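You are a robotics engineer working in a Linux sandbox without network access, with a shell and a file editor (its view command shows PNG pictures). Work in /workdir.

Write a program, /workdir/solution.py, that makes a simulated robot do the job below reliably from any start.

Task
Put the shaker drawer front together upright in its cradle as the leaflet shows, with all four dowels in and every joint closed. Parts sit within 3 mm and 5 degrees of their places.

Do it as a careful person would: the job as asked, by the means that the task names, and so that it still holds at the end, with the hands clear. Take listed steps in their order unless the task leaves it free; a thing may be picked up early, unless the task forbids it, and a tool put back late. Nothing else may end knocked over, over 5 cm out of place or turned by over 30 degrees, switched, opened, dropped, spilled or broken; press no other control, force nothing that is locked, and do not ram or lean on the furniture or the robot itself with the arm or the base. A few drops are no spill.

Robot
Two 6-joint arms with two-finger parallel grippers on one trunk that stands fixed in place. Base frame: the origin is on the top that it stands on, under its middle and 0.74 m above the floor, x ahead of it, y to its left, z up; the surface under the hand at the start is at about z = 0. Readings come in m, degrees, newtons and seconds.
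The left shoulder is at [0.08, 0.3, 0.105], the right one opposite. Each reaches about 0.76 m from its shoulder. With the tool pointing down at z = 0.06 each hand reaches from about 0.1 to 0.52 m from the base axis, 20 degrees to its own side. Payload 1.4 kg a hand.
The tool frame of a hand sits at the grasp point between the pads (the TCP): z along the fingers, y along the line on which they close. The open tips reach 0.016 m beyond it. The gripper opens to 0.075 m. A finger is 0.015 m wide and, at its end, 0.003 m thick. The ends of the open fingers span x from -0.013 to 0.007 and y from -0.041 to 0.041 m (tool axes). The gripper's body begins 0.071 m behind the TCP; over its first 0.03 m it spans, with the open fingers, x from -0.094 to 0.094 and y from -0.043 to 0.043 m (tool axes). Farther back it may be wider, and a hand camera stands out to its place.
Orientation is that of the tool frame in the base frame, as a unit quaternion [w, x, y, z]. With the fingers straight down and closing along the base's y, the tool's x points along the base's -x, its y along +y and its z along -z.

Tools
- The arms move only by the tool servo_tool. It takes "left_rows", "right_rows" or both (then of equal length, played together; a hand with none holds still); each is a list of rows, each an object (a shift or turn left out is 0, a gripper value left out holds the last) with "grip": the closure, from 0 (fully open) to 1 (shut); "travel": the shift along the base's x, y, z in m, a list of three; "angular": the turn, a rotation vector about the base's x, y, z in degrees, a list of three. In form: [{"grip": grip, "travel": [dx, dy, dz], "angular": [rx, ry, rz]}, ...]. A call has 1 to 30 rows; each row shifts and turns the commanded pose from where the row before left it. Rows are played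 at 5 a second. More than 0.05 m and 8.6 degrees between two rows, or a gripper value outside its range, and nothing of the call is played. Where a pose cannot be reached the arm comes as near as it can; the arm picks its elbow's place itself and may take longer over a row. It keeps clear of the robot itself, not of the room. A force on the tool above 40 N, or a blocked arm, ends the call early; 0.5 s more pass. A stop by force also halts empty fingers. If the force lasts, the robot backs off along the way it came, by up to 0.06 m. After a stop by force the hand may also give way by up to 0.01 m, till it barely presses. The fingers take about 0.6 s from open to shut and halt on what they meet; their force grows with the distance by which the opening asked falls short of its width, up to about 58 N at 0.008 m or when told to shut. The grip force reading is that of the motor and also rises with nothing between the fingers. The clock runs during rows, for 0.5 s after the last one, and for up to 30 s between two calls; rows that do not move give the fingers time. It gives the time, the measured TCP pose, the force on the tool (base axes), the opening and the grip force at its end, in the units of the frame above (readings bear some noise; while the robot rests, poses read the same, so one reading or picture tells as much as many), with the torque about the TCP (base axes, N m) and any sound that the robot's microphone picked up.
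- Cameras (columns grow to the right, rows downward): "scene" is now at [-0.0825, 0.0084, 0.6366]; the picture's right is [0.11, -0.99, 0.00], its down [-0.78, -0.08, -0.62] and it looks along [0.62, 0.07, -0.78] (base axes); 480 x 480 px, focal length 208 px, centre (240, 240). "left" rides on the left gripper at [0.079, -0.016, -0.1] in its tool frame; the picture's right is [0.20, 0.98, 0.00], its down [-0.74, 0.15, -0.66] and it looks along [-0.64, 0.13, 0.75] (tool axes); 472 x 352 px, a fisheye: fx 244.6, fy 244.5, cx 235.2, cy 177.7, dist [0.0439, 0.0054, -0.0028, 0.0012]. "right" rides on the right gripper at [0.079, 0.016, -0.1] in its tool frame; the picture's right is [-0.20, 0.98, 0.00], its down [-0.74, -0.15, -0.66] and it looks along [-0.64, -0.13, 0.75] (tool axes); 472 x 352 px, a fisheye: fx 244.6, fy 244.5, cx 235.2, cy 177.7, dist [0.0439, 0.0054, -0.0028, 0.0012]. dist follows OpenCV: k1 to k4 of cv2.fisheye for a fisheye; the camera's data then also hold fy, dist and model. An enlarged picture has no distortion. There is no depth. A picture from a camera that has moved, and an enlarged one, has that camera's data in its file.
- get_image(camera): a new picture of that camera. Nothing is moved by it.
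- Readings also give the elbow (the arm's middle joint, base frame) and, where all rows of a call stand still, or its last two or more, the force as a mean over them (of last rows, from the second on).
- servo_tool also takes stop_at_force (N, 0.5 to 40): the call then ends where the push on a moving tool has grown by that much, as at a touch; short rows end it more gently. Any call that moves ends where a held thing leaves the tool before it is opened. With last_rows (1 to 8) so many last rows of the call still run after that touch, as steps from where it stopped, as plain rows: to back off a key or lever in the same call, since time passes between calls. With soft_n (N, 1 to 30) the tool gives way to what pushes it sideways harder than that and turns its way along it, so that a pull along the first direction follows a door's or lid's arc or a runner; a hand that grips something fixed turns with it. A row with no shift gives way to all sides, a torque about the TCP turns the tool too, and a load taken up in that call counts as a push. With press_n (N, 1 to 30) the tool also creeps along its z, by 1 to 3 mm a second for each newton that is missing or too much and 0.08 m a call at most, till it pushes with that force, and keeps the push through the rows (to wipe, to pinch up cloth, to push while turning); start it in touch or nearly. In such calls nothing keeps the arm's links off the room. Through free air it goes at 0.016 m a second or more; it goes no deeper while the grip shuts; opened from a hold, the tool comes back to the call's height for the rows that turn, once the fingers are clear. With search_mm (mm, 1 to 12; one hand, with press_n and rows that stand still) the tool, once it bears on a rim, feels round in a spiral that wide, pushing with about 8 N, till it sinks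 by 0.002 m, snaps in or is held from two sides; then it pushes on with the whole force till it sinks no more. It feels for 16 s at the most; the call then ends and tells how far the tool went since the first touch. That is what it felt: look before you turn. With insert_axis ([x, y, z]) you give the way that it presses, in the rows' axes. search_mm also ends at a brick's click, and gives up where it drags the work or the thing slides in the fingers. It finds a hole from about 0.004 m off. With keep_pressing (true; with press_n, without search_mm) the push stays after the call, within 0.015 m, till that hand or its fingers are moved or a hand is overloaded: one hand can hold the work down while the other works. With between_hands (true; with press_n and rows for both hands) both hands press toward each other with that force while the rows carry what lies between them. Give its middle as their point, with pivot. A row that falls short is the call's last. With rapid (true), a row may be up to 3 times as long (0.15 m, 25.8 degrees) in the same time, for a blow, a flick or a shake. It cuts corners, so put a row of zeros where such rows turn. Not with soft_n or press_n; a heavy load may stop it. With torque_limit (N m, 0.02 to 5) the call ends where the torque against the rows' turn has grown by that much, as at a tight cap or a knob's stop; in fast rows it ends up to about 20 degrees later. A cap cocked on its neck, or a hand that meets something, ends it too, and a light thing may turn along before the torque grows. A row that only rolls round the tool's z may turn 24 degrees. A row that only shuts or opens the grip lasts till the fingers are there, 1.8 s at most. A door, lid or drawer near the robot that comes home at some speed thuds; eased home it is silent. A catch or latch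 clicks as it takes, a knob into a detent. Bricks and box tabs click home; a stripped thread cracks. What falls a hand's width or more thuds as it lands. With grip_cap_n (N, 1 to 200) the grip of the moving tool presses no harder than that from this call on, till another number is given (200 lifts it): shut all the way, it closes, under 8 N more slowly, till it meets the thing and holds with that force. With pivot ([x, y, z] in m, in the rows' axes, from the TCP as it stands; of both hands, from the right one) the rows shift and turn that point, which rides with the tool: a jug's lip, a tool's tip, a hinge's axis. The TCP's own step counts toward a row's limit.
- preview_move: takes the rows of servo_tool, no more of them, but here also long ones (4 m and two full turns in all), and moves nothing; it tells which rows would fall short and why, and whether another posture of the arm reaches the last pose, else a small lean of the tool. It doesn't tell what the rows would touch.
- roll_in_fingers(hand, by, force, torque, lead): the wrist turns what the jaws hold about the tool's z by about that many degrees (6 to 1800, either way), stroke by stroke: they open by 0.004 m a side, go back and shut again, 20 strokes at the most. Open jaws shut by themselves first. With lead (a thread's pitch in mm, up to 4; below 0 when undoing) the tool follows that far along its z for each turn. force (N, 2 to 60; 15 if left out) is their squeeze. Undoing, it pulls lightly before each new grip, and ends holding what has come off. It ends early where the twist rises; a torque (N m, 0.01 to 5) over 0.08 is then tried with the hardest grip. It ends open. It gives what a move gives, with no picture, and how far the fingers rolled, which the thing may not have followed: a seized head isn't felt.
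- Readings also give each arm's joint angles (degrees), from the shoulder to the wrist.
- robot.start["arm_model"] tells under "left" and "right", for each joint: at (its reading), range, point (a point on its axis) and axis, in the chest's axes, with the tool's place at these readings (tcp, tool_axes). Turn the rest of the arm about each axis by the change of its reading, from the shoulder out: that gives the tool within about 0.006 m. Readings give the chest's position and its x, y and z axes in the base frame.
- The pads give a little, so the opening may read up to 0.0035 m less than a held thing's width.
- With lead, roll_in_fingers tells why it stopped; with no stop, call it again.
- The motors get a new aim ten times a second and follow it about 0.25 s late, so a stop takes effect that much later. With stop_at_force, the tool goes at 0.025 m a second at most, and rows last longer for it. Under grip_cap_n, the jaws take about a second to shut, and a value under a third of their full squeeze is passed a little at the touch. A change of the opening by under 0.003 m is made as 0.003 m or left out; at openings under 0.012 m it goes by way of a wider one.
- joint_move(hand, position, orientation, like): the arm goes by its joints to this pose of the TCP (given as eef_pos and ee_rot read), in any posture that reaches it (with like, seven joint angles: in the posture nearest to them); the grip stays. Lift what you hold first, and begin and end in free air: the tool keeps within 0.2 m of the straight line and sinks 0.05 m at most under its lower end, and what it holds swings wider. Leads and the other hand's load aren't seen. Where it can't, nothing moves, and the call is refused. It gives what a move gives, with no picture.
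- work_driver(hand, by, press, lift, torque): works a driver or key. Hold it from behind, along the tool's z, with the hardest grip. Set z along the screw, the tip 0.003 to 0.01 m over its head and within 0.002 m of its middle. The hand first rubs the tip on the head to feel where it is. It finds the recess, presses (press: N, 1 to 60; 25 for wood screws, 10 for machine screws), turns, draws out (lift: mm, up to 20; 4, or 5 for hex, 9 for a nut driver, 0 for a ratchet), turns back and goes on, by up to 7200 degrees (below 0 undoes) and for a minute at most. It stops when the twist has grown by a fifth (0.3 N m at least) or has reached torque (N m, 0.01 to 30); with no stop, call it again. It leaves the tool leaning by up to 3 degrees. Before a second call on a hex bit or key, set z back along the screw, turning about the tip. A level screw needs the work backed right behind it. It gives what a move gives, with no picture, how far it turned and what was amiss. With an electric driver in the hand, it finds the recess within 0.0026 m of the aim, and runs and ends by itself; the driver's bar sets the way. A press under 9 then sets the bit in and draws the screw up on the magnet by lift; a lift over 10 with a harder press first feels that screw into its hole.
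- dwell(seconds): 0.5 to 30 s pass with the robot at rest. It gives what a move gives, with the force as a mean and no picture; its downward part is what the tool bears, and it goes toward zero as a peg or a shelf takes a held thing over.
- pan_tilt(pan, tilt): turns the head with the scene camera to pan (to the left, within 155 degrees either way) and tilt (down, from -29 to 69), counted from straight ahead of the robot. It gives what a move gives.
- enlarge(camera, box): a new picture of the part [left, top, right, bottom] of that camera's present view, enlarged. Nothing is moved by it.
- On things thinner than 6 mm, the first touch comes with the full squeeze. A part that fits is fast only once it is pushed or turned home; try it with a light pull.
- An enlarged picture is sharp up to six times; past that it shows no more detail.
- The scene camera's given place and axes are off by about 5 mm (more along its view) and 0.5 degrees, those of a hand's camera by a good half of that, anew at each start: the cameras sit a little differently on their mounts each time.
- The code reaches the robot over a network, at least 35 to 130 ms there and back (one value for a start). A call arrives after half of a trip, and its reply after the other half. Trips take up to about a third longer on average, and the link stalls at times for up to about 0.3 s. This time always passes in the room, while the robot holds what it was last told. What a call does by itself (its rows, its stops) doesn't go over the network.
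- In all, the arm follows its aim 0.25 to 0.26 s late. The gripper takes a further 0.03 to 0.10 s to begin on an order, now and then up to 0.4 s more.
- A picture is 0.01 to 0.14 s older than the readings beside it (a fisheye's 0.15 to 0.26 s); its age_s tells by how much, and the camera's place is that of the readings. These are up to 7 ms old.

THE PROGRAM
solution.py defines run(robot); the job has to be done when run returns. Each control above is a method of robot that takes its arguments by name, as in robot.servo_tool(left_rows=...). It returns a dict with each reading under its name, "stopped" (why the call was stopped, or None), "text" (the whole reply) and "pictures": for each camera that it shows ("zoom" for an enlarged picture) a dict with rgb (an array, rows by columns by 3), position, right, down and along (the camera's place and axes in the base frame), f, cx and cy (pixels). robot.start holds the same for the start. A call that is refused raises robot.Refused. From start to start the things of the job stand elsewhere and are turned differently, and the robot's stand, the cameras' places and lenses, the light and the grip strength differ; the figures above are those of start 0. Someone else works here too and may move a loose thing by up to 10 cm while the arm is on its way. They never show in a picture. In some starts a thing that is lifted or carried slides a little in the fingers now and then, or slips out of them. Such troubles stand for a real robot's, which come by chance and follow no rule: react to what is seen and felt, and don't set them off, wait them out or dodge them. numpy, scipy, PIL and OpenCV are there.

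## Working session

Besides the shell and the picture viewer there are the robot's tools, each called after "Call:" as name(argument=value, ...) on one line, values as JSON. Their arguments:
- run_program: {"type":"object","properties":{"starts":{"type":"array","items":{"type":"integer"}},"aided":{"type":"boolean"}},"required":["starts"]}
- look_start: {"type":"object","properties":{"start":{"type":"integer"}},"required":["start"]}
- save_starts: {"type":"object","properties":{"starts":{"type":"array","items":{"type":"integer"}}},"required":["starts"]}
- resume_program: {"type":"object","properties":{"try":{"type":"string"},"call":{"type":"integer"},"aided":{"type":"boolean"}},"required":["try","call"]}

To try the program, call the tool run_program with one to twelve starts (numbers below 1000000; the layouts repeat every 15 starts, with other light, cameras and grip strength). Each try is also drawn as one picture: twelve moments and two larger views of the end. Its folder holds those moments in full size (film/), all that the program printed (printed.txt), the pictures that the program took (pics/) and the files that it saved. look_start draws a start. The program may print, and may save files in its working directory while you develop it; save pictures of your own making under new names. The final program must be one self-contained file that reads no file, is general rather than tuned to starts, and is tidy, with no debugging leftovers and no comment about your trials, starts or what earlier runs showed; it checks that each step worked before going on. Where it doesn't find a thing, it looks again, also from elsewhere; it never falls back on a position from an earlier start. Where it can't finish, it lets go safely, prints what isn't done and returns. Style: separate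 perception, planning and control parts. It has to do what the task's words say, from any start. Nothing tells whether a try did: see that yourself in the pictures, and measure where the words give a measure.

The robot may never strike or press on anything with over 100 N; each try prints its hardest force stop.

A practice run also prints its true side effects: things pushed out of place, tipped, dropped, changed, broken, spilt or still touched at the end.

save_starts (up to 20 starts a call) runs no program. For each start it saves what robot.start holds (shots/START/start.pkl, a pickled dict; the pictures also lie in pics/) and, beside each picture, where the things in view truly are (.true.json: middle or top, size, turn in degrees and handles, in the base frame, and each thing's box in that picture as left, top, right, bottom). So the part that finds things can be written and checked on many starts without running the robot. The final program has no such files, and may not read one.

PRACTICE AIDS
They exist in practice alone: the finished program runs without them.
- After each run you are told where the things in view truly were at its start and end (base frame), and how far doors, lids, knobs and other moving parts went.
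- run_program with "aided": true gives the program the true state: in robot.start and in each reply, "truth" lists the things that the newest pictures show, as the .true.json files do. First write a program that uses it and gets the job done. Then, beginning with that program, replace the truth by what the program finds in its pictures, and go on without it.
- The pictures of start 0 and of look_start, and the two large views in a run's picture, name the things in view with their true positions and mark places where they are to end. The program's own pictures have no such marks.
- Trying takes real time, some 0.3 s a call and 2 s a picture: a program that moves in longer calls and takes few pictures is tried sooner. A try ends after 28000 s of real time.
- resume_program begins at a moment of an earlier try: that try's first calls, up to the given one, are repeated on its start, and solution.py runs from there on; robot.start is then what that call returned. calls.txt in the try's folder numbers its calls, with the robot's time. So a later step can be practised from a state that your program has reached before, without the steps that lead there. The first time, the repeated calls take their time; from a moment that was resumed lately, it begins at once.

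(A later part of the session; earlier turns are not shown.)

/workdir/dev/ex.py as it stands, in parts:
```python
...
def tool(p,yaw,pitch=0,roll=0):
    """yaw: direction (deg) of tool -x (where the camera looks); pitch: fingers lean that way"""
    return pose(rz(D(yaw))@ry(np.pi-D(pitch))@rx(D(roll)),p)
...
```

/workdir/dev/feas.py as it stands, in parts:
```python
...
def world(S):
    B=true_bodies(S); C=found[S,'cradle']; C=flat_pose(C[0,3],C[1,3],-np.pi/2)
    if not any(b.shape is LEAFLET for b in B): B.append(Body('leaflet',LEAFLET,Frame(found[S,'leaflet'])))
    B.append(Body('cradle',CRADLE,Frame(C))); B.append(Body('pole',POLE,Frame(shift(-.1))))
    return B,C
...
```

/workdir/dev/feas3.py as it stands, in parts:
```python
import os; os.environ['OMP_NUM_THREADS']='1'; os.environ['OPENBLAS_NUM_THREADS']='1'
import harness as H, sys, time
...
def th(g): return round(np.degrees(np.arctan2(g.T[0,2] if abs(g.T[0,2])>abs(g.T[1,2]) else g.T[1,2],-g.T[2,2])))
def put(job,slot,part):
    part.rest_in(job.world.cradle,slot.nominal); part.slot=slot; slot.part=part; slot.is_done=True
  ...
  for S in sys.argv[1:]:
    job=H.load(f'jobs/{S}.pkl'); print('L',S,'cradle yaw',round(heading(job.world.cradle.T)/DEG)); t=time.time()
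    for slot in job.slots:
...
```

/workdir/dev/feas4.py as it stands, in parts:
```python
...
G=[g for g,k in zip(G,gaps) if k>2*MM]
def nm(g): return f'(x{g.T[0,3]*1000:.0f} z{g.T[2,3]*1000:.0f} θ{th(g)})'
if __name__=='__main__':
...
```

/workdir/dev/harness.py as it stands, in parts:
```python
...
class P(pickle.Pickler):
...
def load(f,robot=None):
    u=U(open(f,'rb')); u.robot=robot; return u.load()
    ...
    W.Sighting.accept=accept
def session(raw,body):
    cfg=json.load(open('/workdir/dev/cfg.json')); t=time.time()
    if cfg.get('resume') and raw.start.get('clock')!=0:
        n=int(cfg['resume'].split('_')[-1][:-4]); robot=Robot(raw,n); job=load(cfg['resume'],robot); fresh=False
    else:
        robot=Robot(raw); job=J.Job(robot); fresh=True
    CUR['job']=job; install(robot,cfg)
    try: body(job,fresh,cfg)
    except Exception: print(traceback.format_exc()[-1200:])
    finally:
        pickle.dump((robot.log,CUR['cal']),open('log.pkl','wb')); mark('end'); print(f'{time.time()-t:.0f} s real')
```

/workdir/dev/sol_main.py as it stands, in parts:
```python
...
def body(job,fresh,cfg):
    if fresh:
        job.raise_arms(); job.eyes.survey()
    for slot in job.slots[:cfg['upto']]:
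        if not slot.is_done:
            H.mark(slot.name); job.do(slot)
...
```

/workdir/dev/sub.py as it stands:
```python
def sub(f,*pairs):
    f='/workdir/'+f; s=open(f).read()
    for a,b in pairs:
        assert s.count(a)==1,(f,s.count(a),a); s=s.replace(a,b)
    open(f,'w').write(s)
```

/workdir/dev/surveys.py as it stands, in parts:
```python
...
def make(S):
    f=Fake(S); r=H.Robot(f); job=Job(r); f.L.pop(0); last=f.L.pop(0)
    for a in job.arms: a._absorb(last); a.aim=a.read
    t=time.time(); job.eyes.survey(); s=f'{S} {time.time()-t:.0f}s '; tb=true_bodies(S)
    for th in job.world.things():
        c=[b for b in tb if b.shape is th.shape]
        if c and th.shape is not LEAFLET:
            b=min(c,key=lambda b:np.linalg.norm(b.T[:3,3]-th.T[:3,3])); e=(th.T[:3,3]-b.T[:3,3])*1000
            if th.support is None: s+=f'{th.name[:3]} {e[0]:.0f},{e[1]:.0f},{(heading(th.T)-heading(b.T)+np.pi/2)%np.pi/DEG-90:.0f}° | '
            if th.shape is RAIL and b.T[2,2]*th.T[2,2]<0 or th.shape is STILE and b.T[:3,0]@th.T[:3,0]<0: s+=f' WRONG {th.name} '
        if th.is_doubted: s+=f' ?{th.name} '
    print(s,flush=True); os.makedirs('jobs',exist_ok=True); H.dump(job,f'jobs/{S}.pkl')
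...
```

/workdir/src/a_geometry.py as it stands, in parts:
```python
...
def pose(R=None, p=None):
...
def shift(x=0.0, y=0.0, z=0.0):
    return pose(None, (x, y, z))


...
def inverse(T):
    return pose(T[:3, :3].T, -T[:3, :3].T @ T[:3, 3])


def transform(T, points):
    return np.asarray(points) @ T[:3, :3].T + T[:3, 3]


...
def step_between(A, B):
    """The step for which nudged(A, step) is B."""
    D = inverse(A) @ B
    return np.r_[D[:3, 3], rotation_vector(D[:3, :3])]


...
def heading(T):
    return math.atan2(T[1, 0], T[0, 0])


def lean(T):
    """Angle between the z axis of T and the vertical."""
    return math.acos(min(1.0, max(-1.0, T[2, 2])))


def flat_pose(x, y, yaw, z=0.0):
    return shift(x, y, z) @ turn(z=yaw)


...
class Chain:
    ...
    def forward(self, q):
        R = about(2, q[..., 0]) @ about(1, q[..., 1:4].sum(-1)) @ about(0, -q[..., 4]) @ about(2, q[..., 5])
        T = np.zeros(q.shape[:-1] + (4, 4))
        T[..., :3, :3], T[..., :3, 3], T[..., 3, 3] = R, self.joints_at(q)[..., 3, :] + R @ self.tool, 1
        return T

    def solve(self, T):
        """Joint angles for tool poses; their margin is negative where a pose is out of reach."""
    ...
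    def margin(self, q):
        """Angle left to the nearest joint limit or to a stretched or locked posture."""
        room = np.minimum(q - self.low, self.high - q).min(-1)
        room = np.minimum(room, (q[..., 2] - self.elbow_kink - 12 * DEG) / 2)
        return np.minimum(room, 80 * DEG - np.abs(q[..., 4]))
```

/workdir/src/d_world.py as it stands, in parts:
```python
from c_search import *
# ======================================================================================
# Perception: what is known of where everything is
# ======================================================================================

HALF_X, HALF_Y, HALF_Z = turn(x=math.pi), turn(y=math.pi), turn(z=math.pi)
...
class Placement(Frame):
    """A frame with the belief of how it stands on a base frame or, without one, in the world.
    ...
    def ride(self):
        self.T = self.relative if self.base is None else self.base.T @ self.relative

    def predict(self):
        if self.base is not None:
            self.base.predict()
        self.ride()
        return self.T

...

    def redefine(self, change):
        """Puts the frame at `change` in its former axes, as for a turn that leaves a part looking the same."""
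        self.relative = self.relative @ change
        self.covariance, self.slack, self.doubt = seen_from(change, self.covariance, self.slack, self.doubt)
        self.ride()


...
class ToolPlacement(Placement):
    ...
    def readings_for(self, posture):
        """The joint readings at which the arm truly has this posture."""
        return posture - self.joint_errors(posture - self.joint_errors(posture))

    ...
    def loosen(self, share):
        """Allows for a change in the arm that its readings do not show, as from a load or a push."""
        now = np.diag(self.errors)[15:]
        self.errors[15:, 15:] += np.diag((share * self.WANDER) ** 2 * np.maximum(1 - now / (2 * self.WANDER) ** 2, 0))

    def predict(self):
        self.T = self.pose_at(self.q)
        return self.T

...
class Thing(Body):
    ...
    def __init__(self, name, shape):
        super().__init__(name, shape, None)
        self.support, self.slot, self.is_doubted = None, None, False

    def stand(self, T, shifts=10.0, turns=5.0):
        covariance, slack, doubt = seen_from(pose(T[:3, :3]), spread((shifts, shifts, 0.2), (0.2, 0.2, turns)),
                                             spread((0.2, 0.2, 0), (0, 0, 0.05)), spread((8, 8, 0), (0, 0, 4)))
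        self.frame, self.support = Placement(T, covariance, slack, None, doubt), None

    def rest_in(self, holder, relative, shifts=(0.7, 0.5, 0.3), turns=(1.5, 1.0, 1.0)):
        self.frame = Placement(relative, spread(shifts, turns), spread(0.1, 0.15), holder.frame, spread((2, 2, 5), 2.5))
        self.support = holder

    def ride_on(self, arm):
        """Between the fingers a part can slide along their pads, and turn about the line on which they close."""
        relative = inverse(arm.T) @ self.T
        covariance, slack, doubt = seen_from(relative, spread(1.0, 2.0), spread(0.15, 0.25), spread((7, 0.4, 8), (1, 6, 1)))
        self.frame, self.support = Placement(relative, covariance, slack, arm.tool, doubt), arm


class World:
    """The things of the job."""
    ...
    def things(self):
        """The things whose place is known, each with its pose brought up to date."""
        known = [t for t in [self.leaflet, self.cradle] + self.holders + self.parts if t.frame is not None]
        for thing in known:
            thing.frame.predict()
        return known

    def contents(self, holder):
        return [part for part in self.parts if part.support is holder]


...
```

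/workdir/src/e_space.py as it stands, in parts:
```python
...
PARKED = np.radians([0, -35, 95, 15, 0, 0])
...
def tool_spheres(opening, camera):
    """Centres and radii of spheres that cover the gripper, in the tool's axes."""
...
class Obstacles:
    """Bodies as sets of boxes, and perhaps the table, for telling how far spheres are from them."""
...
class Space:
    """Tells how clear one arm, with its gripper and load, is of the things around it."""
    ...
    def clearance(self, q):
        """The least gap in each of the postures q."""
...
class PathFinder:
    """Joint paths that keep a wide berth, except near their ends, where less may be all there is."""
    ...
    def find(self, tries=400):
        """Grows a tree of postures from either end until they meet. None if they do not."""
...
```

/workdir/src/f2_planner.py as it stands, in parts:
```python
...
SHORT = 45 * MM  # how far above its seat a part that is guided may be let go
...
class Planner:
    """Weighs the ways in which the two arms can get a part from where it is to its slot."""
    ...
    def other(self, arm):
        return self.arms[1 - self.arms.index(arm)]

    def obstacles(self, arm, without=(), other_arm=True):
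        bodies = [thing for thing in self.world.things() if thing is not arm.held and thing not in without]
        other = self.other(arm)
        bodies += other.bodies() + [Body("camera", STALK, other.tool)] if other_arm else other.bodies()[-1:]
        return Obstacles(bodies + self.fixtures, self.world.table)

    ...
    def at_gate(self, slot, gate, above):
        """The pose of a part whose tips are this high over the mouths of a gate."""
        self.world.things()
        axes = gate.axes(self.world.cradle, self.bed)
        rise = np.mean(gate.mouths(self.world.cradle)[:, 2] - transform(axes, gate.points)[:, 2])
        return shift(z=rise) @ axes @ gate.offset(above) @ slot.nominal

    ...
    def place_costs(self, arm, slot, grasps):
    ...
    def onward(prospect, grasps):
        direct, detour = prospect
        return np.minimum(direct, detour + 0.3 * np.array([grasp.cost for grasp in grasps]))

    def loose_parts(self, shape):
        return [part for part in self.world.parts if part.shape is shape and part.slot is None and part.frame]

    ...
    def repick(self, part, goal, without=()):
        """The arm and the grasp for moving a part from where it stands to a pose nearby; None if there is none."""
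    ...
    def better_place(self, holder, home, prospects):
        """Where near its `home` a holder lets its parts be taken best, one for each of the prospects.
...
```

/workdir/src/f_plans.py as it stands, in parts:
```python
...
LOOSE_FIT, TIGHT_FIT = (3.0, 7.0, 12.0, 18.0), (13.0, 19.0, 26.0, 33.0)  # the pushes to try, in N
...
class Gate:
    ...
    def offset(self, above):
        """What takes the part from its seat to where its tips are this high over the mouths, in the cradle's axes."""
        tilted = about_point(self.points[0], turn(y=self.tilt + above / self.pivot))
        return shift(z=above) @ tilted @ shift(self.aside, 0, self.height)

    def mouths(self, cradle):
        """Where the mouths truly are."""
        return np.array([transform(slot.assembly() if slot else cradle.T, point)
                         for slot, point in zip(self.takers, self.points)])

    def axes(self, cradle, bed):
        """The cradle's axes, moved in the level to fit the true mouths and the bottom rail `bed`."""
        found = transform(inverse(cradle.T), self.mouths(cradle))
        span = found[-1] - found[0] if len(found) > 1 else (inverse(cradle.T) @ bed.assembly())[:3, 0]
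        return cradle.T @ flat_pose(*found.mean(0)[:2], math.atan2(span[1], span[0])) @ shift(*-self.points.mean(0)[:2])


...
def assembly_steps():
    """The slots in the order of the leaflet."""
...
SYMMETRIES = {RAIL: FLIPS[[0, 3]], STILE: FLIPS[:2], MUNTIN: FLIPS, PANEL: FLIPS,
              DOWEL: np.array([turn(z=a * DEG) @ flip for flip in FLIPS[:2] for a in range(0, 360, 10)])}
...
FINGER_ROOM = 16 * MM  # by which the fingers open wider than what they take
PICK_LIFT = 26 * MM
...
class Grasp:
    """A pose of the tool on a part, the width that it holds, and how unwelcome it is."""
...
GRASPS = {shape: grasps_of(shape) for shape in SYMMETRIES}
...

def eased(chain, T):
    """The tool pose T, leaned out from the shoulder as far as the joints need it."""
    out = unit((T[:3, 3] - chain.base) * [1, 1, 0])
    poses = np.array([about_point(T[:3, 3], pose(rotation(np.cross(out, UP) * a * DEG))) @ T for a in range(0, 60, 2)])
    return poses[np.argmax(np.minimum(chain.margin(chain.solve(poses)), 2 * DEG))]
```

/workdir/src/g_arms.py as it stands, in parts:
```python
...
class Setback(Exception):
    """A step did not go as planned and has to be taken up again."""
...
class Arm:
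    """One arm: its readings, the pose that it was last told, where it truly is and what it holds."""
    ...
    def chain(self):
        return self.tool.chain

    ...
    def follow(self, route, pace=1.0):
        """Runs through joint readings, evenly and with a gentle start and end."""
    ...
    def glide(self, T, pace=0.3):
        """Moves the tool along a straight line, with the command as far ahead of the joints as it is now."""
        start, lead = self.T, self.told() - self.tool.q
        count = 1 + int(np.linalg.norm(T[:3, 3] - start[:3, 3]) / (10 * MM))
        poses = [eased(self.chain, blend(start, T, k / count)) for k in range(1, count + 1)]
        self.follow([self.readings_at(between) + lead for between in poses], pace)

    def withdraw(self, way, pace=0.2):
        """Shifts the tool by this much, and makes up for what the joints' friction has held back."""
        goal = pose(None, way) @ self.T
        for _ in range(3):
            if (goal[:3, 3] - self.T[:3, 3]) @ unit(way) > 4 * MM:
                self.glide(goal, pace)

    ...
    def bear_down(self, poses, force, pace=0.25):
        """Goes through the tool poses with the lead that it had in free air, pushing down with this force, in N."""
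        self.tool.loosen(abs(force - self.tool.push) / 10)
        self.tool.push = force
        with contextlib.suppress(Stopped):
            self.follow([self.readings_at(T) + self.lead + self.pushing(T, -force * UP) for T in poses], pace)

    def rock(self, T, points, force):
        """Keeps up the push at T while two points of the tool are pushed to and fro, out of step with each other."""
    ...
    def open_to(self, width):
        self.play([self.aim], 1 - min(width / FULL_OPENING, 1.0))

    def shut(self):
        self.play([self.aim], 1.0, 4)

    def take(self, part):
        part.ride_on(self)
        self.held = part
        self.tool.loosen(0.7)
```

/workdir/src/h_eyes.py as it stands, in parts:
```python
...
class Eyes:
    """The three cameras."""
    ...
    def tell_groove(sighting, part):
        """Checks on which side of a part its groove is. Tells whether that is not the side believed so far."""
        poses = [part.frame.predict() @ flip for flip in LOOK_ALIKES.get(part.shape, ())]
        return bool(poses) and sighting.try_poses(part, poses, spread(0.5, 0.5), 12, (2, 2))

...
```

```bash
cd /workdir/dev; python - <<'EOF'
from sub import sub
sub('src/f_plans.py',("def eased(chain, T):","def eased(chain, T, room=0.5 * DEG):"),("2 * DEG))]","room))]"))
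sub('src/g_arms.py',("# ======================================================================================\n\nclass Setback","# ======================================================================================\n\n\nclass Setback"))
EOF
cat > ../src/i_job.py <<'EOF'
from h_eyes import *
# ======================================================================================
# Control: taking, carrying and letting go
# ======================================================================================

BERTH = 25 * MM


class Hands:
    """The moves that are the same for every part."""

    def __init__(self, world, arms, eyes, planner):
        self.world, self.arms, self.eyes, self.planner = world, arms, eyes, planner

    def raise_arms(self):
        for arm in self.arms:
            halfway = (arm.tool.q + PARKED) / 2
            arm.follow([np.r_[arm.tool.q[0], halfway[1:]], PARKED])

    def travel(self, arm, posture):
        route = PathFinder(self.planner.space(arm), arm.posture(), posture, BERTH).find()
        if route is None:
            raise Setback(f"there is no free way for the {arm.hand} arm")
        arm.follow([arm.tool.readings_for(q) for q in route[1:]])

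    def park(self, arm):
        if np.abs(arm.posture() - PARKED).max() > 8 * DEG:
            self.travel(arm, PARKED)

    def go_near(self, arm, T, ways, room=4 * DEG):
        """Takes the tool to the pose T shifted by the first of these ways for which the arm has room."""
        postures = arm.chain.solve(np.array([eased(arm.chain, pose(None, way) @ T, room) for way in ways]))
        fitness = np.minimum(arm.chain.margin(postures) / (2 * DEG), self.planner.space(arm).clearance(postures) / (8 * MM))
        self.travel(arm, postures[np.argmax(np.minimum(fitness, 1.0))])

    def depth_in(self, arm, part, T, way):
        """How far the tool has to go along a way from T until its fingers are off the part."""
        centres, radii = tool_spheres(0.0, arm.camera.relative[:3, 3])
        backs = np.arange(15, 125, 5) * MM
        gaps = Obstacles([part]).gaps(transform(T, centres) + backs[:, None, None] * way, radii)
        return backs[min(np.argmax(np.r_[gaps > 3 * MM, True]), len(backs) - 1)]

    def grip(self, arm, part, grasp, way=UP):
        """Closes the fingers on a part, coming in against `way` and looking twice on the way."""
        def target(back=0.0):
            self.world.things()
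            return pose(None, back * way) @ part.T @ grasp.T

        depth = self.depth_in(arm, part, target(), way)
        arm.open_to(grasp.width + 2 * FINGER_ROOM)
        self.go_near(arm, target(), (depth + np.arange(65, 0, -15) * MM)[:, None] * way)
        self.eyes.look(arm)
        if self.planner.space(arm, [part]).clearance(arm.chain.solve(target()[None]))[0] < 5 * MM:
            arm.open_to(grasp.width + FINGER_ROOM)
        arm.glide(target(depth + 8 * MM))
        sighting = self.eyes.look(arm, [target()[:3, 3]], from_head=False)
        print("groove", self.eyes.tell_groove(sighting, part), "depth", depth)
        arm.glide(target(18 * MM))
        for back in (10, 4, 0):
            arm.steer(target(back * MM), tolerance=0.8 * MM, tries=1 if back else 3)
        arm.shut()
        print("shut", arm.opening, arm.force)

    def let_go(self, arm, part, way=UP):
        """Opens the fingers, and draws them off the part."""
        arm.open_to(arm.opening + FINGER_ROOM)
        arm.held = None
        arm.tool.loosen(0.7)
        arm.withdraw((self.depth_in(arm, part, arm.T, way) + 10 * MM) * way)

    def pick(self, arm, part, grasp):
        self.park(self.planner.other(arm))
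        self.grip(arm, part, grasp)
        arm.take(part)
        arm.withdraw((PICK_LIFT + 4 * MM) * UP)
        self.eyes.look(arm)

    def hand_over(self, giver, costs):
        """Passes the part to the other arm, which takes it with a grasp that is cheap by `costs`."""
        taker, part = self.planner.other(giver), giver.held
        self.park(taker)
        meeting = self.planner.meeting(giver, costs)
        if meeting is None:
            raise Setback(f"there is no way to hand the {part.name} over")
        posture, grasp = meeting
        self.travel(giver, posture)
        self.eyes.look(giver)
        mark("offered")
        self.grip(taker, part, grasp, -(part.T @ grasp.T)[:3, 2])
        taker.take(part)
        self.let_go(giver, part, -giver.T[:3, 2])
        self.park(giver)
        self.eyes.look(taker)

    def slide(self, holder, T):
        """Slides a holder over the table, with one of its parts as a handle."""
        for part in self.world.contents(holder):
            option = self.planner.repick(part, T @ part.frame.relative, [holder, *self.world.contents(holder)])
            if option:
                arm, grasp = option
                self.park(self.planner.other(arm))
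                self.grip(arm, part, grasp)
                handle = inverse(arm.T) @ holder.T
                for pace in (0.15, 0.1):
                    arm.glide(T @ inverse(handle), pace)
                at = arm.T @ handle
                holder.frame.move_to(flat_pose(*at[:2, 3], heading(at)))
                self.world.things()
                self.let_go(arm, part)
                self.eyes.look(arm)
                return


# ======================================================================================
# Control: fitting a part
# ======================================================================================

HOVER = 3 * MM  # over a mouth, while the part is aimed
ENTERED = -2.5 * MM
SEATED = 1.2 * MM
HOPS = 30


class Fitting:
    """Puts the part that an arm holds into its slot."""

    def __init__(self, job, arm, slot):
        self.world, self.eyes, self.planner = job.world, job.eyes, job.planner
        self.arm, self.slot, self.part = arm, slot, arm.held

    def tool_at(self, T):
        return T @ inverse(self.part.frame.relative)

    def tips(self, gate):
        """The points of the part that go into the mouths of a gate."""
        return transform(inverse(gate.offset(0.0) @ self.slot.nominal), gate.points)

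    def offsets(self, gate):
        """How far the tips are from the mouths, in the cradle's axes."""
        goal, tips = self.planner.at_gate(self.slot, gate, 0.0), self.tips(gate)
        return (transform(self.part.T, tips) - transform(goal, tips)) @ self.world.cradle.T[:3, :3]

    def above(self, gate):
        return self.offsets(gate)[:, 2].max()

    def ends(self):
        """The two ends of the part, in its own axes."""
        return np.array([[e * self.part.shape.high[0] * 0.85, 0, 0] for e in SIDES])

    def heights(self):
        """How high the two ends of the part are above its seat."""
        seat = self.planner.seat(self.slot)
        return (transform(self.part.T, self.ends()) - transform(seat, self.ends()))[:, 2]

    def over_seat(self, height):
        return self.tool_at(shift(z=height) @ self.planner.seat(self.slot))

    def look(self, gate):
        self.eyes.look(self.arm, gate.mouths(self.world.cradle))
        self.say("look", gate)

    def say(self, tag, gate):
        print(tag, (self.offsets(gate) / MM).ravel(), "h", self.heights() / MM, "lean",
              step_between(self.planner.seat(self.slot), self.part.T)[3:] / DEG, "F", self.arm.force)

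    def steer(self, gate, above, aside, tries):
        T = pose(None, self.world.cradle.T[:3, :3] @ aside) @ self.planner.at_gate(self.slot, gate, above)
        self.arm.steer(self.tool_at(T), transform(self.part.frame.relative, self.tips(gate)), gate.play / 3, tries)
        self.say("steer", gate)

    def enter(self):
        """Gets the part through its gates. Where it comes down on a rim, it is lifted and aimed a little aside."""
        slot, misses = self.slot, dict.fromkeys(self.slot.gates, 0)
        self.arm.glide(self.tool_at(self.planner.at_gate(slot, slot.gates[0], slot.clear + 10 * MM)))
        self.look(slot.gates[0])
        for _ in range(HOPS):
            gate = next((gate for gate in slot.gates if self.above(gate) > ENTERED), None)
            if gate is None:
                return
            turned = misses[gate] * 137.5 * DEG
            spiral = 0.45 * math.sqrt(max(misses[gate] - 1, 0)) * np.array([0.6 * math.cos(turned), math.sin(turned), 0])
            print("hop", slot.gates.index(gate), misses[gate])
            self.hop(gate, gate.play * spiral)
            misses[gate] += 1
        raise Setback(f"the {slot.name} does not go in")

    def hop(self, gate, aside):
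        arm = self.arm
        if self.above(gate) < HOVER + 2 * MM:
            arm.bear_down([arm.T], 0.0)
            for _ in range(3):
                if self.above(gate) < HOVER + 3 * MM:
                    arm.glide(self.tool_at(self.planner.at_gate(self.slot, gate, HOVER + 6 * MM)), 0.15)
        for above in np.arange(self.above(gate) - (gate.pivot == math.inf) * 4 * MM, HOVER + 1 * MM, -4 * MM):
            self.steer(gate, above, aside, 1)
        for _ in range(3):
            self.steer(gate, HOVER, aside, 5)
            self.look(gate)
            if np.linalg.norm((self.offsets(gate) - aside)[:, :2], axis=1).max() < gate.play / 2:
                break
        for _ in range(2):
            way = self.planner.at_gate(self.slot, gate, -gate.depth) @ inverse(self.planner.at_gate(self.slot, gate, self.above(gate)))
            arm.glide(way @ arm.T, 0.05)
            self.say("down", gate)
            if self.above(gate) < 1 * MM - gate.depth:
                break
        if len(self.slot.gates) > 1 or self.above(gate) > ENTERED - 1 * MM:
            self.look(gate)

    def lowest(self):
        """How near to its seat the hand can bring the part without meeting anything."""
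        heights = np.arange(0, 2 * SHORT, 3 * MM)
        spheres = tool_spheres(self.arm.opening + FINGER_ROOM, self.arm.camera.relative[:3, 3])
        space = Space(self.arm.chain, spheres, self.planner.obstacles(self.arm))
        return heights[np.argmax(space.clearance(self.arm.chain.solve(np.array([self.over_seat(h) for h in heights]))) > 0)]

    def lower(self):
        """Lowers a part that has a long way to go in its grooves. Tells whether the hand can go all the way."""
        lowest = self.lowest() if self.heights().max() > 30 * MM else 0.0
        for _ in range(8):
            height = self.heights().max()
            if height < max(lowest + 6 * MM, 30 * MM):
                break
            self.arm.bear_down([self.over_seat(h) for h in np.linspace(height, max(height - 22 * MM, lowest), 4)[1:]], 1.0, 0.12)
            self.say("lower", self.slot.footing)
            self.look(self.slot.footing)
        return lowest == 0

    def drive_home(self):
        """Pushes harder and harder until the part is seated, and rocks it where it hangs on the lip of a groove."""
        arm, footing = self.arm, self.slot.footing
        for force in self.slot.pushes:
            arm.bear_down([self.over_seat(0.0)], force)
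            self.say(f"push {force}", footing)
            self.look(footing)
            if self.heights().max() > 4 * MM and self.part.shape in (PANEL, RAIL):
                feet = transform(self.part.frame.relative, self.ends()) - arm.T[2, :3] * self.part.shape.high[2]
                arm.rock(self.over_seat(0.0), feet, (1.0 + 0.25 * force) * self.world.cradle.T[:3, 1])
                self.say("rock", footing)
                self.look(footing)
            if self.heights().max() < (SEATED if self.slot.pushes is LOOSE_FIT else 0.0):
                break
        arm.bear_down([self.over_seat(self.heights().mean())], 1.0)
        self.say("eased", footing)


# ======================================================================================
# Control: the job
# ======================================================================================

class Job:
    def __init__(self, robot):
        self.world, self.slots = World(), assembly_steps()
        self.arms = [Arm(robot, hand) for hand in HANDS]
        self.eyes = Eyes(robot, self.world, self.arms)
        self.planner = Planner(self.world, self.arms, self.slots[0], [self.eyes.pole])
        self.hands = Hands(self.world, self.arms, self.eyes, self.planner)

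    def fetch(self, slot, prospects):
        if slot.shape is PANEL:
            self.bring_panels_near(slot, prospects)
        option = self.planner.pick(slot, prospects)
        if option is None:
            raise Setback(f"there is no part within reach for the {slot.name}")
        cost, arm, part, grasp = option
        print("==", slot.name, arm.hand, round(cost, 2), grasp.T[:3, 3] / MM, round(lean(grasp.T) / DEG), grasp.width)
        self.hands.pick(arm, part, grasp)
        mark("picked")

    def bring_panels_near(self, slot, prospects):
        holder = self.world.holders[1]
        later = [other for other in self.slots if other.shape is PANEL and other.part is None and other is not slot]
        if len(self.world.contents(holder)) == 1 + len(later):
            T = self.planner.better_place(holder, holder.home, [prospects] + [self.planner.prospects(s) for s in later])
            if T is not None:
                print("slide", step_between(holder.T, T) / np.repeat([MM, DEG], 3))
                self.hands.slide(holder, T)
                print("slid", step_between(holder.home, holder.T) / np.repeat([MM, DEG], 3))
                mark("slid")

    def carrier(self):
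        return next((arm for arm in self.arms if arm.held), None)

    def pass_on(self, slot, prospects):
        """Hands the part over until it is held in a way that is good for placing."""
        for _ in range(3):
            arm = self.carrier()
            part, taker = arm.held, self.planner.other(arm)
            costs, flips = self.planner.place_costs(arm, slot, [arm.grasp(GRASPS[part.shape])])
            print("as held", costs[0], "detour", prospects[arm][1])
            if costs[0] < prospects[arm][1] + 1.5:
                part.frame.redefine(inverse(flips[0]))
                return
            self.hands.hand_over(arm, self.planner.onward(prospects[taker], GRASPS[part.shape]))
            mark("handed")
        raise Setback(f"neither arm can place the {slot.name}")

    def place(self, slot):
        arm = self.carrier()
        fitting = Fitting(self, arm, slot)
        over = fitting.tool_at(self.planner.at_gate(slot, slot.gates[0], slot.clear))
        self.hands.go_near(arm, over, np.array([40, 25, 15, 8])[:, None] * MM * UP, 0.0)
        self.eyes.look(arm)
        mark("over")
        fitting.enter()
        mark("entered")
        self.finish(arm, slot, fitting)

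    def finish(self, arm, slot, fitting):
        part, cradle = arm.held, self.world.cradle
        if fitting.lower():
            fitting.drive_home()
        part.rest_in(cradle, inverse(cradle.T) @ part.frame.predict())
        part.slot, slot.part = slot, part
        self.hands.let_go(arm, part)
        self.eyes.look(arm, slot.footing.mouths(cradle))
        print("left", step_between(cradle.T @ slot.nominal, part.T) / np.repeat([MM, DEG], 3))
        slot.is_done = True

    def do(self, slot):
        prospects = self.planner.prospects(slot)
        if self.carrier() is None:
            self.fetch(slot, prospects)
        self.pass_on(slot, prospects)
        self.place(slot)


def mark(name):
    pass
EOF
python - <<'EOF'
from sub import sub
sub('src/d_world.py',
('''    def redefine(self, change):''','''    def move_to(self, relative):
        self.relative, self.covariance = relative, self.covariance + 0.1 * self.doubt
        self.ride()

    def redefine(self, change):'''),
('''        self.frame, self.support = Placement(T, covariance, slack, None, doubt), None
''','''        self.frame, self.support, self.home = Placement(T, covariance, slack, None, doubt), None, T
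'''),
("self.support, self.slot, self.is_doubted = None, None, False","self.support, self.slot, self.home, self.is_doubted = None, None, None, False"))
sub('src/g_arms.py',
('''    def take(self, part):''','''    def grasp(self, known):
        """How the part is held now, at the cost of the most similar of the known grasps."""
        T = inverse(self.held.frame.relative)
        differences = SYMMETRIES[self.held.shape][:, None] @ np.array([grasp.T for grasp in known]) - T
        nearest = np.linalg.norm(differences * [1, 1, 1, 30], axis=(2, 3)).min(0).argmin()
        return Grasp(T, known[nearest].width, known[nearest].cost)

    def take(self, part):'''))
sub('dev/harness.py',
("""fresh=False
""","""fresh=False; migrate(job)
"""),
("def session(raw,body):","""def migrate(job):
    new=J.assembly_steps()
    for a,b in zip(job.slots,new):
        b.part,b.is_done=a.part,a.is_done
        if b.part: b.part.slot=b
    job.slots=new
    job.planner=J.Planner(job.world,job.arms,new[0],[job.eyes.pole]); job.hands=J.Hands(job.world,job.arms,job.eyes,job.planner)
    for t in job.world.things():
        if not hasattr(t,'home'): t.home=t.T
    for a in job.arms:
        if not hasattr(a,'lead'): a.lead=np.zeros(6)
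    return job
def session(raw,body):"""))
EOF
sed -i 's/job.raise_arms()/job.hands.raise_arms()/' sol_main.py; cp sol_main.py ../solution.py
cat > feas5.py <<'EOF'
import os; os.environ['OMP_NUM_THREADS']='1'; os.environ['OPENBLAS_NUM_THREADS']='1'
import harness as H, sys, time
from i_job import *
from feas3 import put, th
def nm(g): return f'(x{g.T[0,3]*1000:.0f} z{g.T[2,3]*1000:.0f} θ{th(g)})'
for S in sys.argv[1:]:
    job=H.migrate(H.load(f'jobs/{S}.pkl')); w=job.world; P=job.planner; t=time.time(); s=f'L{S}:'
    for k,slot in enumerate(job.slots):
        pr=P.prospects(slot)
        if slot.shape is PANEL:
            h=w.holders[1]; T=P.better_place(h,h.home,[pr]+([P.prospects(job.slots[7])] if k==6 else []))
            if T is not None:
                s+=f' SLIDE{np.round((T[:2,3]-h.T[:2,3])/MM)} {(heading(T)-heading(h.T))/DEG:.0f}°'
                s+=' '+''.join('ok' if P.repick(p,T@p.frame.relative,[h,*w.contents(h)]) else '-' for p in w.contents(h)); h.frame.move_to(T)
        o=P.pick(slot,pr)
        if o is None: s+=f' | {slot.name} NONE'; put(job,slot,P.loose_parts(slot.shape)[0]); continue
        cost,arm,part,g=o; s+=f' | {arm.hand[0]}{cost:.1f}'
        q0=arm.tool.q; sup=(part.frame,part.support); part.ride_on(arm); part.frame.relative=inverse(g.T); arm.held=part; arm.opening=g.width
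        for _ in range(3):
            c=P.place_costs(arm,slot,[arm.grasp(GRASPS[slot.shape])])[0][0]
            if c<pr[arm][1]+1.5: break
            tk=P.other(arm); t1=time.time(); m=P.meeting(arm,P.onward(pr[tk],GRASPS[slot.shape]))
            if m is None: s+=' NOMEET'; break
            p=(arm.chain.forward(m[0])@part.frame.relative)[:3,3]
            s+=f' →{tk.hand[0]}@{np.round(p/MM).astype(int)}'; arm.held=None; arm.opening=0.075; arm=tk; g=m[1]; part.ride_on(arm); part.frame.relative=inverse(g.T); arm.held=part; arm.opening=g.width
        if slot.shape is PANEL or c>4: s+=f' {c:.1f}{nm(g)}'
        arm.held=None; arm.opening=0.075; put(job,slot,part)
    print(s,f'{time.time()-t:.0f}s',flush=True)
EOF
(python feas5.py 0 1 2 3 4 5 6 7 > /tmp/a.txt 2>&1 &  python feas5.py 8 9 10 11 12 13 14 > /tmp/b.txt 2>&1; wait); cat /tmp/a.txt /tmp/b.txt
```

```text
L0: | l0.3 | l2.1 | r1.0 | l0.1 | l1.5 | l0.2 | r2.0 1.7(x14 z30 θ-50) SLIDE[0. 0.] -8° ok | r2.9 2.6(x14 z42 θ-55) | r3.5 | r1.3 | l1.7 14s
L1: | l0.2 | l1.8 | r1.0 | l0.1 | l1.5 | l0.2 SLIDE[0. 0.] -23° ok- | r2.1 1.9(x14 z30 θ-50) | r2.9 2.6(x14 z42 θ-60) | r4.0 | r1.3 | l1.8 14s
L2: | l0.1 | l1.2 | r1.0 | l0.1 | l1.2 | l0.1 SLIDE[0. 0.] 15° ok- | r1.3 1.1(x-14 z30 θ45) | r7.5 →l@[287 -67 291] 1.0(x0 z-42 θ145) | l1.8 | r1.2 | l0.4 15s
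L3: | r0.2 | r1.0 | r1.0 | l0.8 | r0.6 | r1.4 | r5.3 →l@[309 -45 287] 2.7(x14 z-42 θ-120) | second panel NONE | r1.1 | r1.4 | r4.1 4.1(x80 z-6 θ150) 11s
L4: | l0.3 | l1.5 | r1.0 | l0.3 | l1.5 | l0.1 | r2.0 1.9(x14 z30 θ-50) | r2.7 2.5(x14 z42 θ-55) | l2.0 | r1.3 | l2.5 12s
L5: | l0.2 | l1.8 | r1.0 | l0.3 | l1.5 | l0.1 | r2.1 1.8(x14 z30 θ-50) SLIDE[0. 0.] -8° ok | r2.6 2.3(x14 z42 θ-55) | l2.4 | r1.3 | l2.0 12s
L6: | l0.2 | l1.4 | r1.0 | l1.6 | l1.6 | l0.2 SLIDE[0. 0.] -15° okok | r2.0 1.9(x14 z42 θ-55) | r2.8 2.6(x14 z42 θ-60) | l1.8 | r1.3 | l2.3 15s
L7: | r0.2 | r1.0 | r1.0 | l1.0 | r1.6 | r2.3 | r8.4 →l@[281 -26 164] 6.0(x42 z18 θ-70) | second panel NONE | r1.3 | r1.5 | r7.2 →l@[ 259 -106  183] 4.6(x100 z-6 θ-125) 15s
L8: | l0.2 | l1.6 | r1.0 | l0.3 | l1.5 | l0.1 SLIDE[ -9. -16.] 23° ok- | r2.1 1.9(x-14 z42 θ55) | r6.4 5.9(x28 z42 θ55) | l2.0 | r1.4 | l3.2 14s
L9: | l0.2 | l1.6 | r1.0 | l0.0 | l1.5 | l0.1 SLIDE[-10.  16.] 23° okok | r2.2 1.9(x-14 z42 θ55) | r4.1 3.0(x-28 z42 θ60) | l2.3 | r1.3 | l2.2 19s
L10: | l0.3 | l1.6 | r1.0 | l0.0 | l2.9 →r@[166  32 192] | l0.1 SLIDE[0. 0.] -15° ok- | r2.0 1.8(x14 z30 θ-50) | r2.9 2.6(x14 z42 θ-60) | l2.7 | r1.3 | l2.2 15s
L11: | l0.2 | l1.7 | r1.0 | l0.3 | l1.5 | l0.2 SLIDE[10. 16.] -15° okok | r2.2 1.9(x14 z42 θ-55) | r2.9 2.6(x14 z42 θ-60) | l3.4 | r1.4 | l2.4 12s
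L12: | r1.3 | l1.5 | r1.0 | l0.4 | l1.7 | l0.2 SLIDE[-19.   0.] 23° okok | r2.0 1.7(x-14 z30 θ50) | r4.2 3.0(x-28 z42 θ60) | l2.0 | r1.3 | l2.7 14s
L13: | l0.2 | l1.1 | r1.0 | l0.0 | l1.2 | l0.1 | r1.4 1.1(x-14 z30 θ45) | r3.7 →l@[282 -36 263] 0.9(x0 z-42 θ145) | l1.6 | r1.3 | l0.4 15s
L14: | l0.2 | l1.8 | r1.0 | l0.3 | l1.5 | l0.1 SLIDE[0. 0.] 23° ok- | r2.1 1.9(x-14 z42 θ55) | r6.3 5.9(x28 z42 θ55) | l2.4 | r1.4 | l3.0 12s
```

```bash
cd /workdir; echo '{"upto":8,"resume":"/workdir/runs/018_start4/state_304.pkl","verbose":1}' > dev/cfg.json
```

```text
(no output)
```

Call:
resume_program(try="018_start4", call=304)

```text
start 4: the program ran to its end; ended at 723 s after 163 calls; force stops 0; side effects: none; picture: runs/019_start4/film.png
truly, at the start (base frame, m): grooved rail middle [0.274, 0.303, 0.025], turned -102.0 degrees; grooved rail middle [0.151, -0.202, 0.025], turned -85.0 degrees; middle muntin middle [0.502, 0.464, 0.064], turned -88.0 degrees; end stile middle [0.5, 0.549, 0.064], turned -88.0 degrees; inset panel middle [0.519, -0.271, 0.06], turned -124.0 degrees; wooden dowel middle [0.305, -0.221, 0.025], turned -39.0 degrees; wooden dowel middle [0.254, -0.284, 0.025], turned -39.0 degrees; end stile middle [0.505, 0.379, 0.064], turned 92.0 degrees; inset panel middle [0.588, -0.318, 0.06], turned -124.0 degrees; wooden dowel middle [0.279, -0.253, 0.025], turned -39.0 degrees; wooden dowel middle [0.229, -0.315, 0.025], turned -39.0 degrees; dowel holder middle [0.267, -0.268, 0.01], turned -129.0 degrees; panel holder middle [0.554, -0.295, 0.013], turned -124.0 degrees; stile holder middle [0.502, 0.464, 0.01], turned -88.0 degrees; leaflet middle [0.58, 0.111, 0.133], turned -90.0 degrees
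truly, at the end (base frame, m): grooved rail middle [0.38, 0.061, 0.037], turned 90.0 degrees; grooved rail middle [0.151, -0.202, 0.025], turned -85.0 degrees; middle muntin middle [0.38, 0.059, 0.107], turned -90.0 degrees; end stile middle [0.38, 0.226, 0.107], turned -90.0 degrees; inset panel middle [0.379, 0.142, 0.106], turned -90.0 degrees; end stile middle [0.379, -0.105, 0.107], turned 90.0 degrees; inset panel middle [0.38, -0.02, 0.106], turned -90.0 degrees; leaflet middle [0.58, 0.111, 0.133], turned -90.0 degrees; dowel holder middle [0.267, -0.268, 0.01], turned -129.0 degrees; panel holder middle [0.554, -0.295, 0.013], turned -124.0 degrees
it tool 0.6mm 0.05° | lea:0.78/53 cra:0.88/136 rai:0.98/104 sti:0.96/27 mun:0.73/65 pan*:0.66/143
look [ 4.6 -0.5 -7.6] h [ 92.1 110.9] lean [ 0.3 -9.3  0.1] F [2.8 0.9 1.1]
hop 1 0
steer [ 1.  -0.8 16.5] h [ 94.8 113.1] lean [ 0.5 -9.1  0.3] F [-1.7 -1.7 -2. ]
steer [-0.1  0.6  9.3] h [ 90.2 106.3] lean [-0.1 -8.  -0.2] F [1.3 1.1 0.4]
steer [-0.2 -0.   4.7] h [ 91.2 102.4] lean [-0.2 -5.5 -0.1] F [2.5 1.  1.2]
steer [ 0.2 -0.1  3.7] h [ 93.5 101.8] lean [-0.1 -4.1  0.1] F [2.  1.  0.3]
  [436] fit tool 1.1mm 0.21° | lea:0.62/44 cra:0.92/63 rai:0.96/67 sti:0.83/11 pan*:0.85/73 pan:0.84/31 sti:0.89/52
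look [-0.3  0.4  2.6] h [ 92.6 100.7] lean [ 0.1 -4.   0.4] F [2.  1.  0.3]
steer [0.2 0.2 5.1] h [ 95.7 103.3] lean [ 0.7 -3.8 -0.1] F [-2.2  0.3 -1. ]
  [443] fit tool 0.4mm 0.08° | lea:0.58/42 cra:0.91/56 rai:0.97/65 pan*:0.85/72 pan:0.88/31 sti:0.90/50
look [-0.1  0.   5.1] h [ 95.9 103.3] lean [ 0.7 -3.7  0. ] F [-2.2  0.3 -1. ]
down [ 1.2  1.1 -7.2] h [91.9 91.9] lean [ 0.1  0.  -0. ] F [2.  0.1 0. ]
  [446] fit tool 0.5mm 0.09° | lea:0.55/37 cra:0.89/55 rai:0.98/62 sti:0.77/12 pan*:0.88/65 pan:0.87/30 sti:0.89/54
look [ 0.9  1.6 -7.4] h [91.7 91.6] lean [0.2 0.  0. ] F [2.  0.1 0. ]
@446 entered
lower [ 1.5  0.6 55.7] h [64.5 65.3] lean [-0.6 -0.4 -0.1] F [2.2 1.5 0.7]
  [449] fit tool 0.9mm 0.17° | lea:0.93/14 cra:0.95/110 rai:0.99/87 mun:0.85/58 pan*:0.75/80 sti:0.60/46
look [ 1.5  0.3 56.6] h [65.3 66.2] lean [-0.6 -0.5 -0.2] F [2.2 1.5 0.7]
lower [ 1.5 -0.3 29.3] h [38.  38.9] lean [-0.8 -0.4 -0. ] F [2.5 1.6 0.3]
  [453] fit tool 0.6mm 0.28° | cra:0.93/164 rai:0.95/119 sti:0.94/17 mun:0.78/85 sti:0.60/163 pan*:0.85/61
look [ 0.5  0.2 29.2] h [37.9 38.6] lean [-0.7 -0.4  0. ] F [2.5 1.6 0.3]
lower [ 0.6 -0.1  6.1] h [15.1 15.1] lean [-0.4 -0.   0.1] F [1.5 0.  1.7]
  [457] fit tool 0.1mm 0.08° | cra:0.95/238 rai:0.97/101 mun:0.80/53 sti:0.78/110 pan*:0.90/51
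look [ 0.7 -0.1  6. ] h [15.1 14.9] lean [-0.4  0.1  0.2] F [1.5 0.  1.7]
push 3.0 [ 0.2 -0.4 -8.2] h [1.2 0.4] lean [-0.3  0.4  0.4] F [0.2 0.  3.2]
the panel has slid in the fingers
  [461] fit tool 0.7mm 0.17° | cra:0.94/250 rai:0.94/128 sti:0.92/11 mun:0.88/80 sti:0.77/77
look [-0.4  0.2 -9.3] h [ 0.6 -1.4] lean [-0.3  1.   0.1] F [0.2 0.  3.2]
eased [-1.5 -0.5 -9.6] h [ 0.  -1.3] lean [-0.2  0.7  0.6] F [-2.4 -0.1 -0.9]
  [467] fit tool 0.9mm 0.23° | cra:0.92/167 rai:0.92/104 sti:0.97/37 mun:0.73/32 sti:0.58/153 pan:0.67/11
left [-1.  -0.5 -0.6 -1.2  0.9  0.7]
@467 end
638 s real
```

```bash
cd /workdir; head -n 95 runs/019_start4/printed.txt | cut -c1-170
```

```text
@304 first panel
== first panel right 2.09 [14. -0. 42.] 125 0.0058
  [308] fit tool 2.1mm 0.56° | lea:0.58/23 cra:0.97/30 pan:0.75/15
  [311] fit tool 1.1mm 0.16° | lea:0.57/22 cra:0.95/38 pan:0.97/28 rai:0.90/9 pan:0.83/53 pan:0.91/10
groove False depth 0.025
shut 0.0051 [ 0.9 -1.3  0.4]
  [319] fit tool 1.0mm 0.17° | lea:0.59/21 cra:0.95/39 pan:0.94/16 rai:0.90/9 pan*:0.92/25 pan:0.92/11
@319 picked
as held 1.9042335342462278 detour 6.940970919532022
  [321] fit tool 5.0mm 0.59° | 
@321 over
the panel has slid in the fingers
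  [324] fit tool 1.4mm 0.30° | lea:0.66/61 pan*:0.56/70 cra:0.76/57 rai:0.99/95 mun:0.55/50
look [ 5.3  2.  16.1] h [122.9 115.7] lean [-1.3  3.6 -0.2] F [1.5 2.1 1.2]
hop 0 0
steer [-0.4 -1.4 11.7] h [126.2 111.7] lean [-0.1  7.2  0.1] F [1.  1.6 0.1]
steer [-0.8 -0.6  8.3] h [122.9 108.3] lean [-0.1  7.3  0.1] F [2.4 2.6 0.9]
steer [-0.3  0.1  4.1] h [118.7 104.1] lean [-0.2  7.2  0.1] F [2.6 2.1 1. ]
steer [ 0.  -0.1  2.8] h [117.8 102.8] lean [-0.1  7.4  0. ] F [2.4 1.1 0.5]
the panel has slid in the fingers
  [334] fit tool 0.7mm 0.18° | lea:0.65/59 pan*:0.64/66 cra:0.85/51 rai:0.99/95 mun:0.60/44
look [0.3 1.6 0.8] h [112.4 100.7] lean [0.7 5.8 0.7] F [2.4 1.1 0.5]
steer [-0.2  0.3  3.3] h [118.6 103.4] lean [0.3 7.6 0.1] F [-0.8  0.7 -2.6]
  [341] fit tool 0.7mm 0.08° | lea:0.73/59 pan*:0.73/87 cra:0.81/51 rai:0.99/95 mun:0.62/46
look [-1.   1.   2.6] h [118.7 102.7] lean [0.4 7.9 0.2] F [-0.8  0.7 -2.6]
steer [-0.3 -0.2  1.6] h [117.6 101.6] lean [-0.2  7.9  0.1] F [-2.4 -1.4 -2.1]
  [348] fit tool 0.6mm 0.04° | lea:0.72/59 pan*:0.69/87 cra:0.85/51 rai:0.99/96 mun:0.60/44
look [-0.4 -0.7  1.9] h [117.8 102. ] lean [-0.2  7.8  0. ] F [-2.4 -1.4 -2.1]
down [-0.8 -0.2 -5.6] h [109.9  94.5] lean [-0.4  7.6  0. ] F [0.4 1.  0.6]
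down [-0.4 -0.2 -8.6] h [106.7  91.5] lean [-0.5  7.5  0. ] F [1.2 0.3 0.5]
  [352] fit tool 0.4mm 0.07° | lea:0.69/60 pan*:0.77/82 cra:0.83/51 rai:0.99/96 mun:0.60/47
look [-0.9  0.4 -9.1] h [106.5  90.9] lean [-0.5  7.8  0.2] F [1.2 0.3 0.5]
hop 1 0
steer [-1.  -0.1  7.8] h [104.7  89.7] lean [-0.2  7.4 -0. ] F [ 1.3  0.7 -0.5]
steer [ 0.9 -0.1 12.3] h [109.6  97.7] lean [0.5 5.9 0.1] F [-2.6 -2.  -2.4]
steer [0.2 0.  2. ] h [99.9 92.1] lean [ 0.2  3.9 -0. ] F [-0.1  0.4  0.1]
  [360] fit tool 2.4mm 0.34° | lea:0.90/68 sti:0.93/26 sti:0.96/73 pan*:0.63/119 cra:0.82/61 rai:0.98/51
look [2.6 2.4 1.5] h [99.4 91.8] lean [ 0.4  3.7 -0.5] F [-0.1  0.4  0.1]
steer [-0.2  0.2  1.7] h [99.5 91.2] lean [ 0.1  4.1 -0. ] F [-0.2 -0.3 -0.4]
  [368] fit tool 0.1mm 0.11° | lea:0.90/68 sti:0.94/30 sti:0.96/74 pan*:0.62/124 cra:0.87/61 rai:0.98/51
look [-0.2  0.1  1.8] h [99.5 91.1] lean [0.1 4.1 0.1] F [-0.2 -0.3 -0.4]
down [-0.6 -1.3 -2. ] h [96.3 93. ] lean [-0.   1.7  0.4] F [-2.1 -1.9 -2.2]
down [-0.9 -1.1 -4.6] h [93.9 92.5] lean [0.  0.7 0.3] F [-1.4 -0.5 -1.2]
the panel has slid in the fingers
  [373] fit tool 0.9mm 0.16° | lea:0.90/69 sti:0.97/30 sti:0.91/92 pan*:0.66/126 cra:0.84/61 rai:0.98/51
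look [ 0.4 -0.2 -5.2] h [93.3 92.2] lean [-0.   0.5  0. ] F [-1.4 -0.5 -1.2]
@373 entered
lower [ 1.9 -0.9 53.8] h [62.3 64.2] lean [-0.8 -0.9  0.3] F [2.6 2.6 0.3]
  [376] fit tool 0.8mm 0.07° | lea:0.85/19 sti:0.83/58 pan*:0.67/74 cra:0.92/85 rai:0.99/85 mun:0.59/55
look [ 1.3 -0.2 53.3] h [61.8 63.6] lean [-0.8 -0.8  0.2] F [2.6 2.6 0.3]
lower [ 1.7 -0.8 24.6] h [33.2 34.7] lean [-0.6 -0.8  0.2] F [2.5 1.8 0.3]
  [380] fit tool 0.9mm 0.24° | lea:0.80/14 cra:0.89/108 sti:0.93/28 rai:0.95/108 sti:0.94/109 mun:0.66/166 pan*:0.93/54
look [ 2.2 -0.4 25. ] h [33.1 34.8] lean [-0.4 -0.8  0.3] F [2.5 1.8 0.3]
lower [ 2.4 -0.1 -2.7] h [5.4 6.9] lean [-0.3 -0.7  0.1] F [2.5 1.8 0.2]
  [384] fit tool 0.9mm 0.11° | cra:0.93/156 rai:0.73/151 sti:0.93/72 mun:0.71/111 pan*:0.96/46
look [ 1.9  0.  -3.3] h [4.9 6.2] lean [-0.2 -0.7  0.1] F [2.5 1.8 0.2]
push 3.0 [ 0.6 -0.4 -8.7] h [0.  0.1] lean [-0.1 -0.   0.3] F [1.2 0.8 2.9]
the panel has slid in the fingers
  [388] fit tool 0.8mm 0.15° | cra:0.92/168 rai:0.73/154 sti:0.93/72 mun:0.57/98 pan*:0.95/43
look [-1.2  0.6 -9.8] h [ 0.1 -2.1] lean [0.  1.1 0.2] F [1.2 0.8 2.9]
eased [-0.7 -0.3 -9.4] h [-0.4 -0.8] lean [-0.2  0.2  0.4] F [ 1.5 -0.1 -0.1]
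  [394] fit tool 0.8mm 0.13° | cra:0.89/121 rai:0.96/82 sti:0.98/89 mun:0.72/138 pan:0.92/11
left [-0.4 -0.3 -0.6 -1.   0.4  0.2]
@394 second panel
== second panel right 2.92 [14. -0. 42.] 120 0.0058
  [397] fit tool 1.3mm 0.26° | lea:0.56/17 cra:0.79/18
  [400] fit tool 1.9mm 0.22° | lea:0.74/18 cra:0.95/19 pan:0.94/17 pan:0.56/15
groove False depth 0.025
shut 0.0051 [0.8 0.  0.5]
the panel has slid in the fingers
  [408] fit tool 0.5mm 0.17° | lea:0.84/18 cra:0.95/18 pan:0.95/18 pan*:0.93/14
@408 picked
as held 2.5816581145400046 detour 4.9371330346101825
  [410] fit tool 1.7mm 0.31° | lea:0.92/12 cra:0.90/9 sti:0.81/31 pan*:0.67/14
@410 over
  [414] fit tool 1.3mm 0.23° ?panel | lea:0.73/63 cra:0.89/126 rai:0.96/107 sti:0.96/45 mun:0.55/63
look [ 1.   0.1 15.1] h [114.8 130.9] lean [-0.3 -8.  -0. ] F [2.3 0.2 1.1]
hop 0 0
steer [-0.   0.2 10.6] h [110.2 125.8] lean [-0.1 -7.7 -0. ] F [3.  0.5 1. ]
steer [ 0.2 -0.6  7.6] h [107.3 122.8] lean [-0.1 -7.7 -0. ] F [ 2.  -0.8  1.7]
steer [-0.  -0.   2.3] h [102.  117.4] lean [-0.1 -7.7 -0.1] F [2.9 1.1 1. ]
  [421] fit tool 0.6mm 0.08° ?panel | lea:0.78/63 cra:0.85/137 rai:0.97/105 sti:0.96/26 mun:0.68/62
look [-0.2 -0.1  1.8] h [101.3 117. ] lean [-0.1 -7.7 -0.1] F [2.9 1.1 1. ]
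down [-0.  -0.9 -5.7] h [ 93.9 109.5] lean [-0.1 -7.7 -0. ] F [2.8 0.6 1. ]
down [ 0.1 -1.2 -7.7] h [ 91.8 107.4] lean [-0.1 -7.7 -0. ] F [2.8 0.9 1.1]
the panel has slid in the fingers
  [426] fit tool 0.6mm 0.05° | lea:0.78/53 cra:0.88/136 rai:0.98/104 sti:0.96/27 mun:0.73/65 pan*:0.66/143
look [ 4.6 -0.5 -7.6] h [ 92.1 110.9] lean [ 0.3 -9.3  0.1] F [2.8 0.9 1.1]
hop 1 0
steer [ 1.  -0.8 16.5] h [ 94.8 113.1] lean [ 0.5 -9.1  0.3] F [-1.7 -1.7 -2. ]
steer [-0.1  0.6  9.3] h [ 90.2 106.3] lean [-0.1 -8.  -0.2] F [1.3 1.1 0.4]
steer [-0.2 -0.   4.7] h [ 91.2 102.4] lean [-0.2 -5.5 -0.1] F [2.5 1.  1.2]
steer [ 0.2 -0.1  3.7] h [ 93.5 101.8] lean [-0.1 -4.1  0.1] F [2.  1.  0.3]
  [436] fit tool 1.1mm 0.21° | lea:0.62/44 cra:0.92/63 rai:0.96/67 sti:0.83/11 pan*:0.85/73 pan:0.84/31 sti:0.89/52
look [-0.3  0.4  2.6] h [ 92.6 100.7] lean [ 0.1 -4.   0.4] F [2.  1.  0.3]
```

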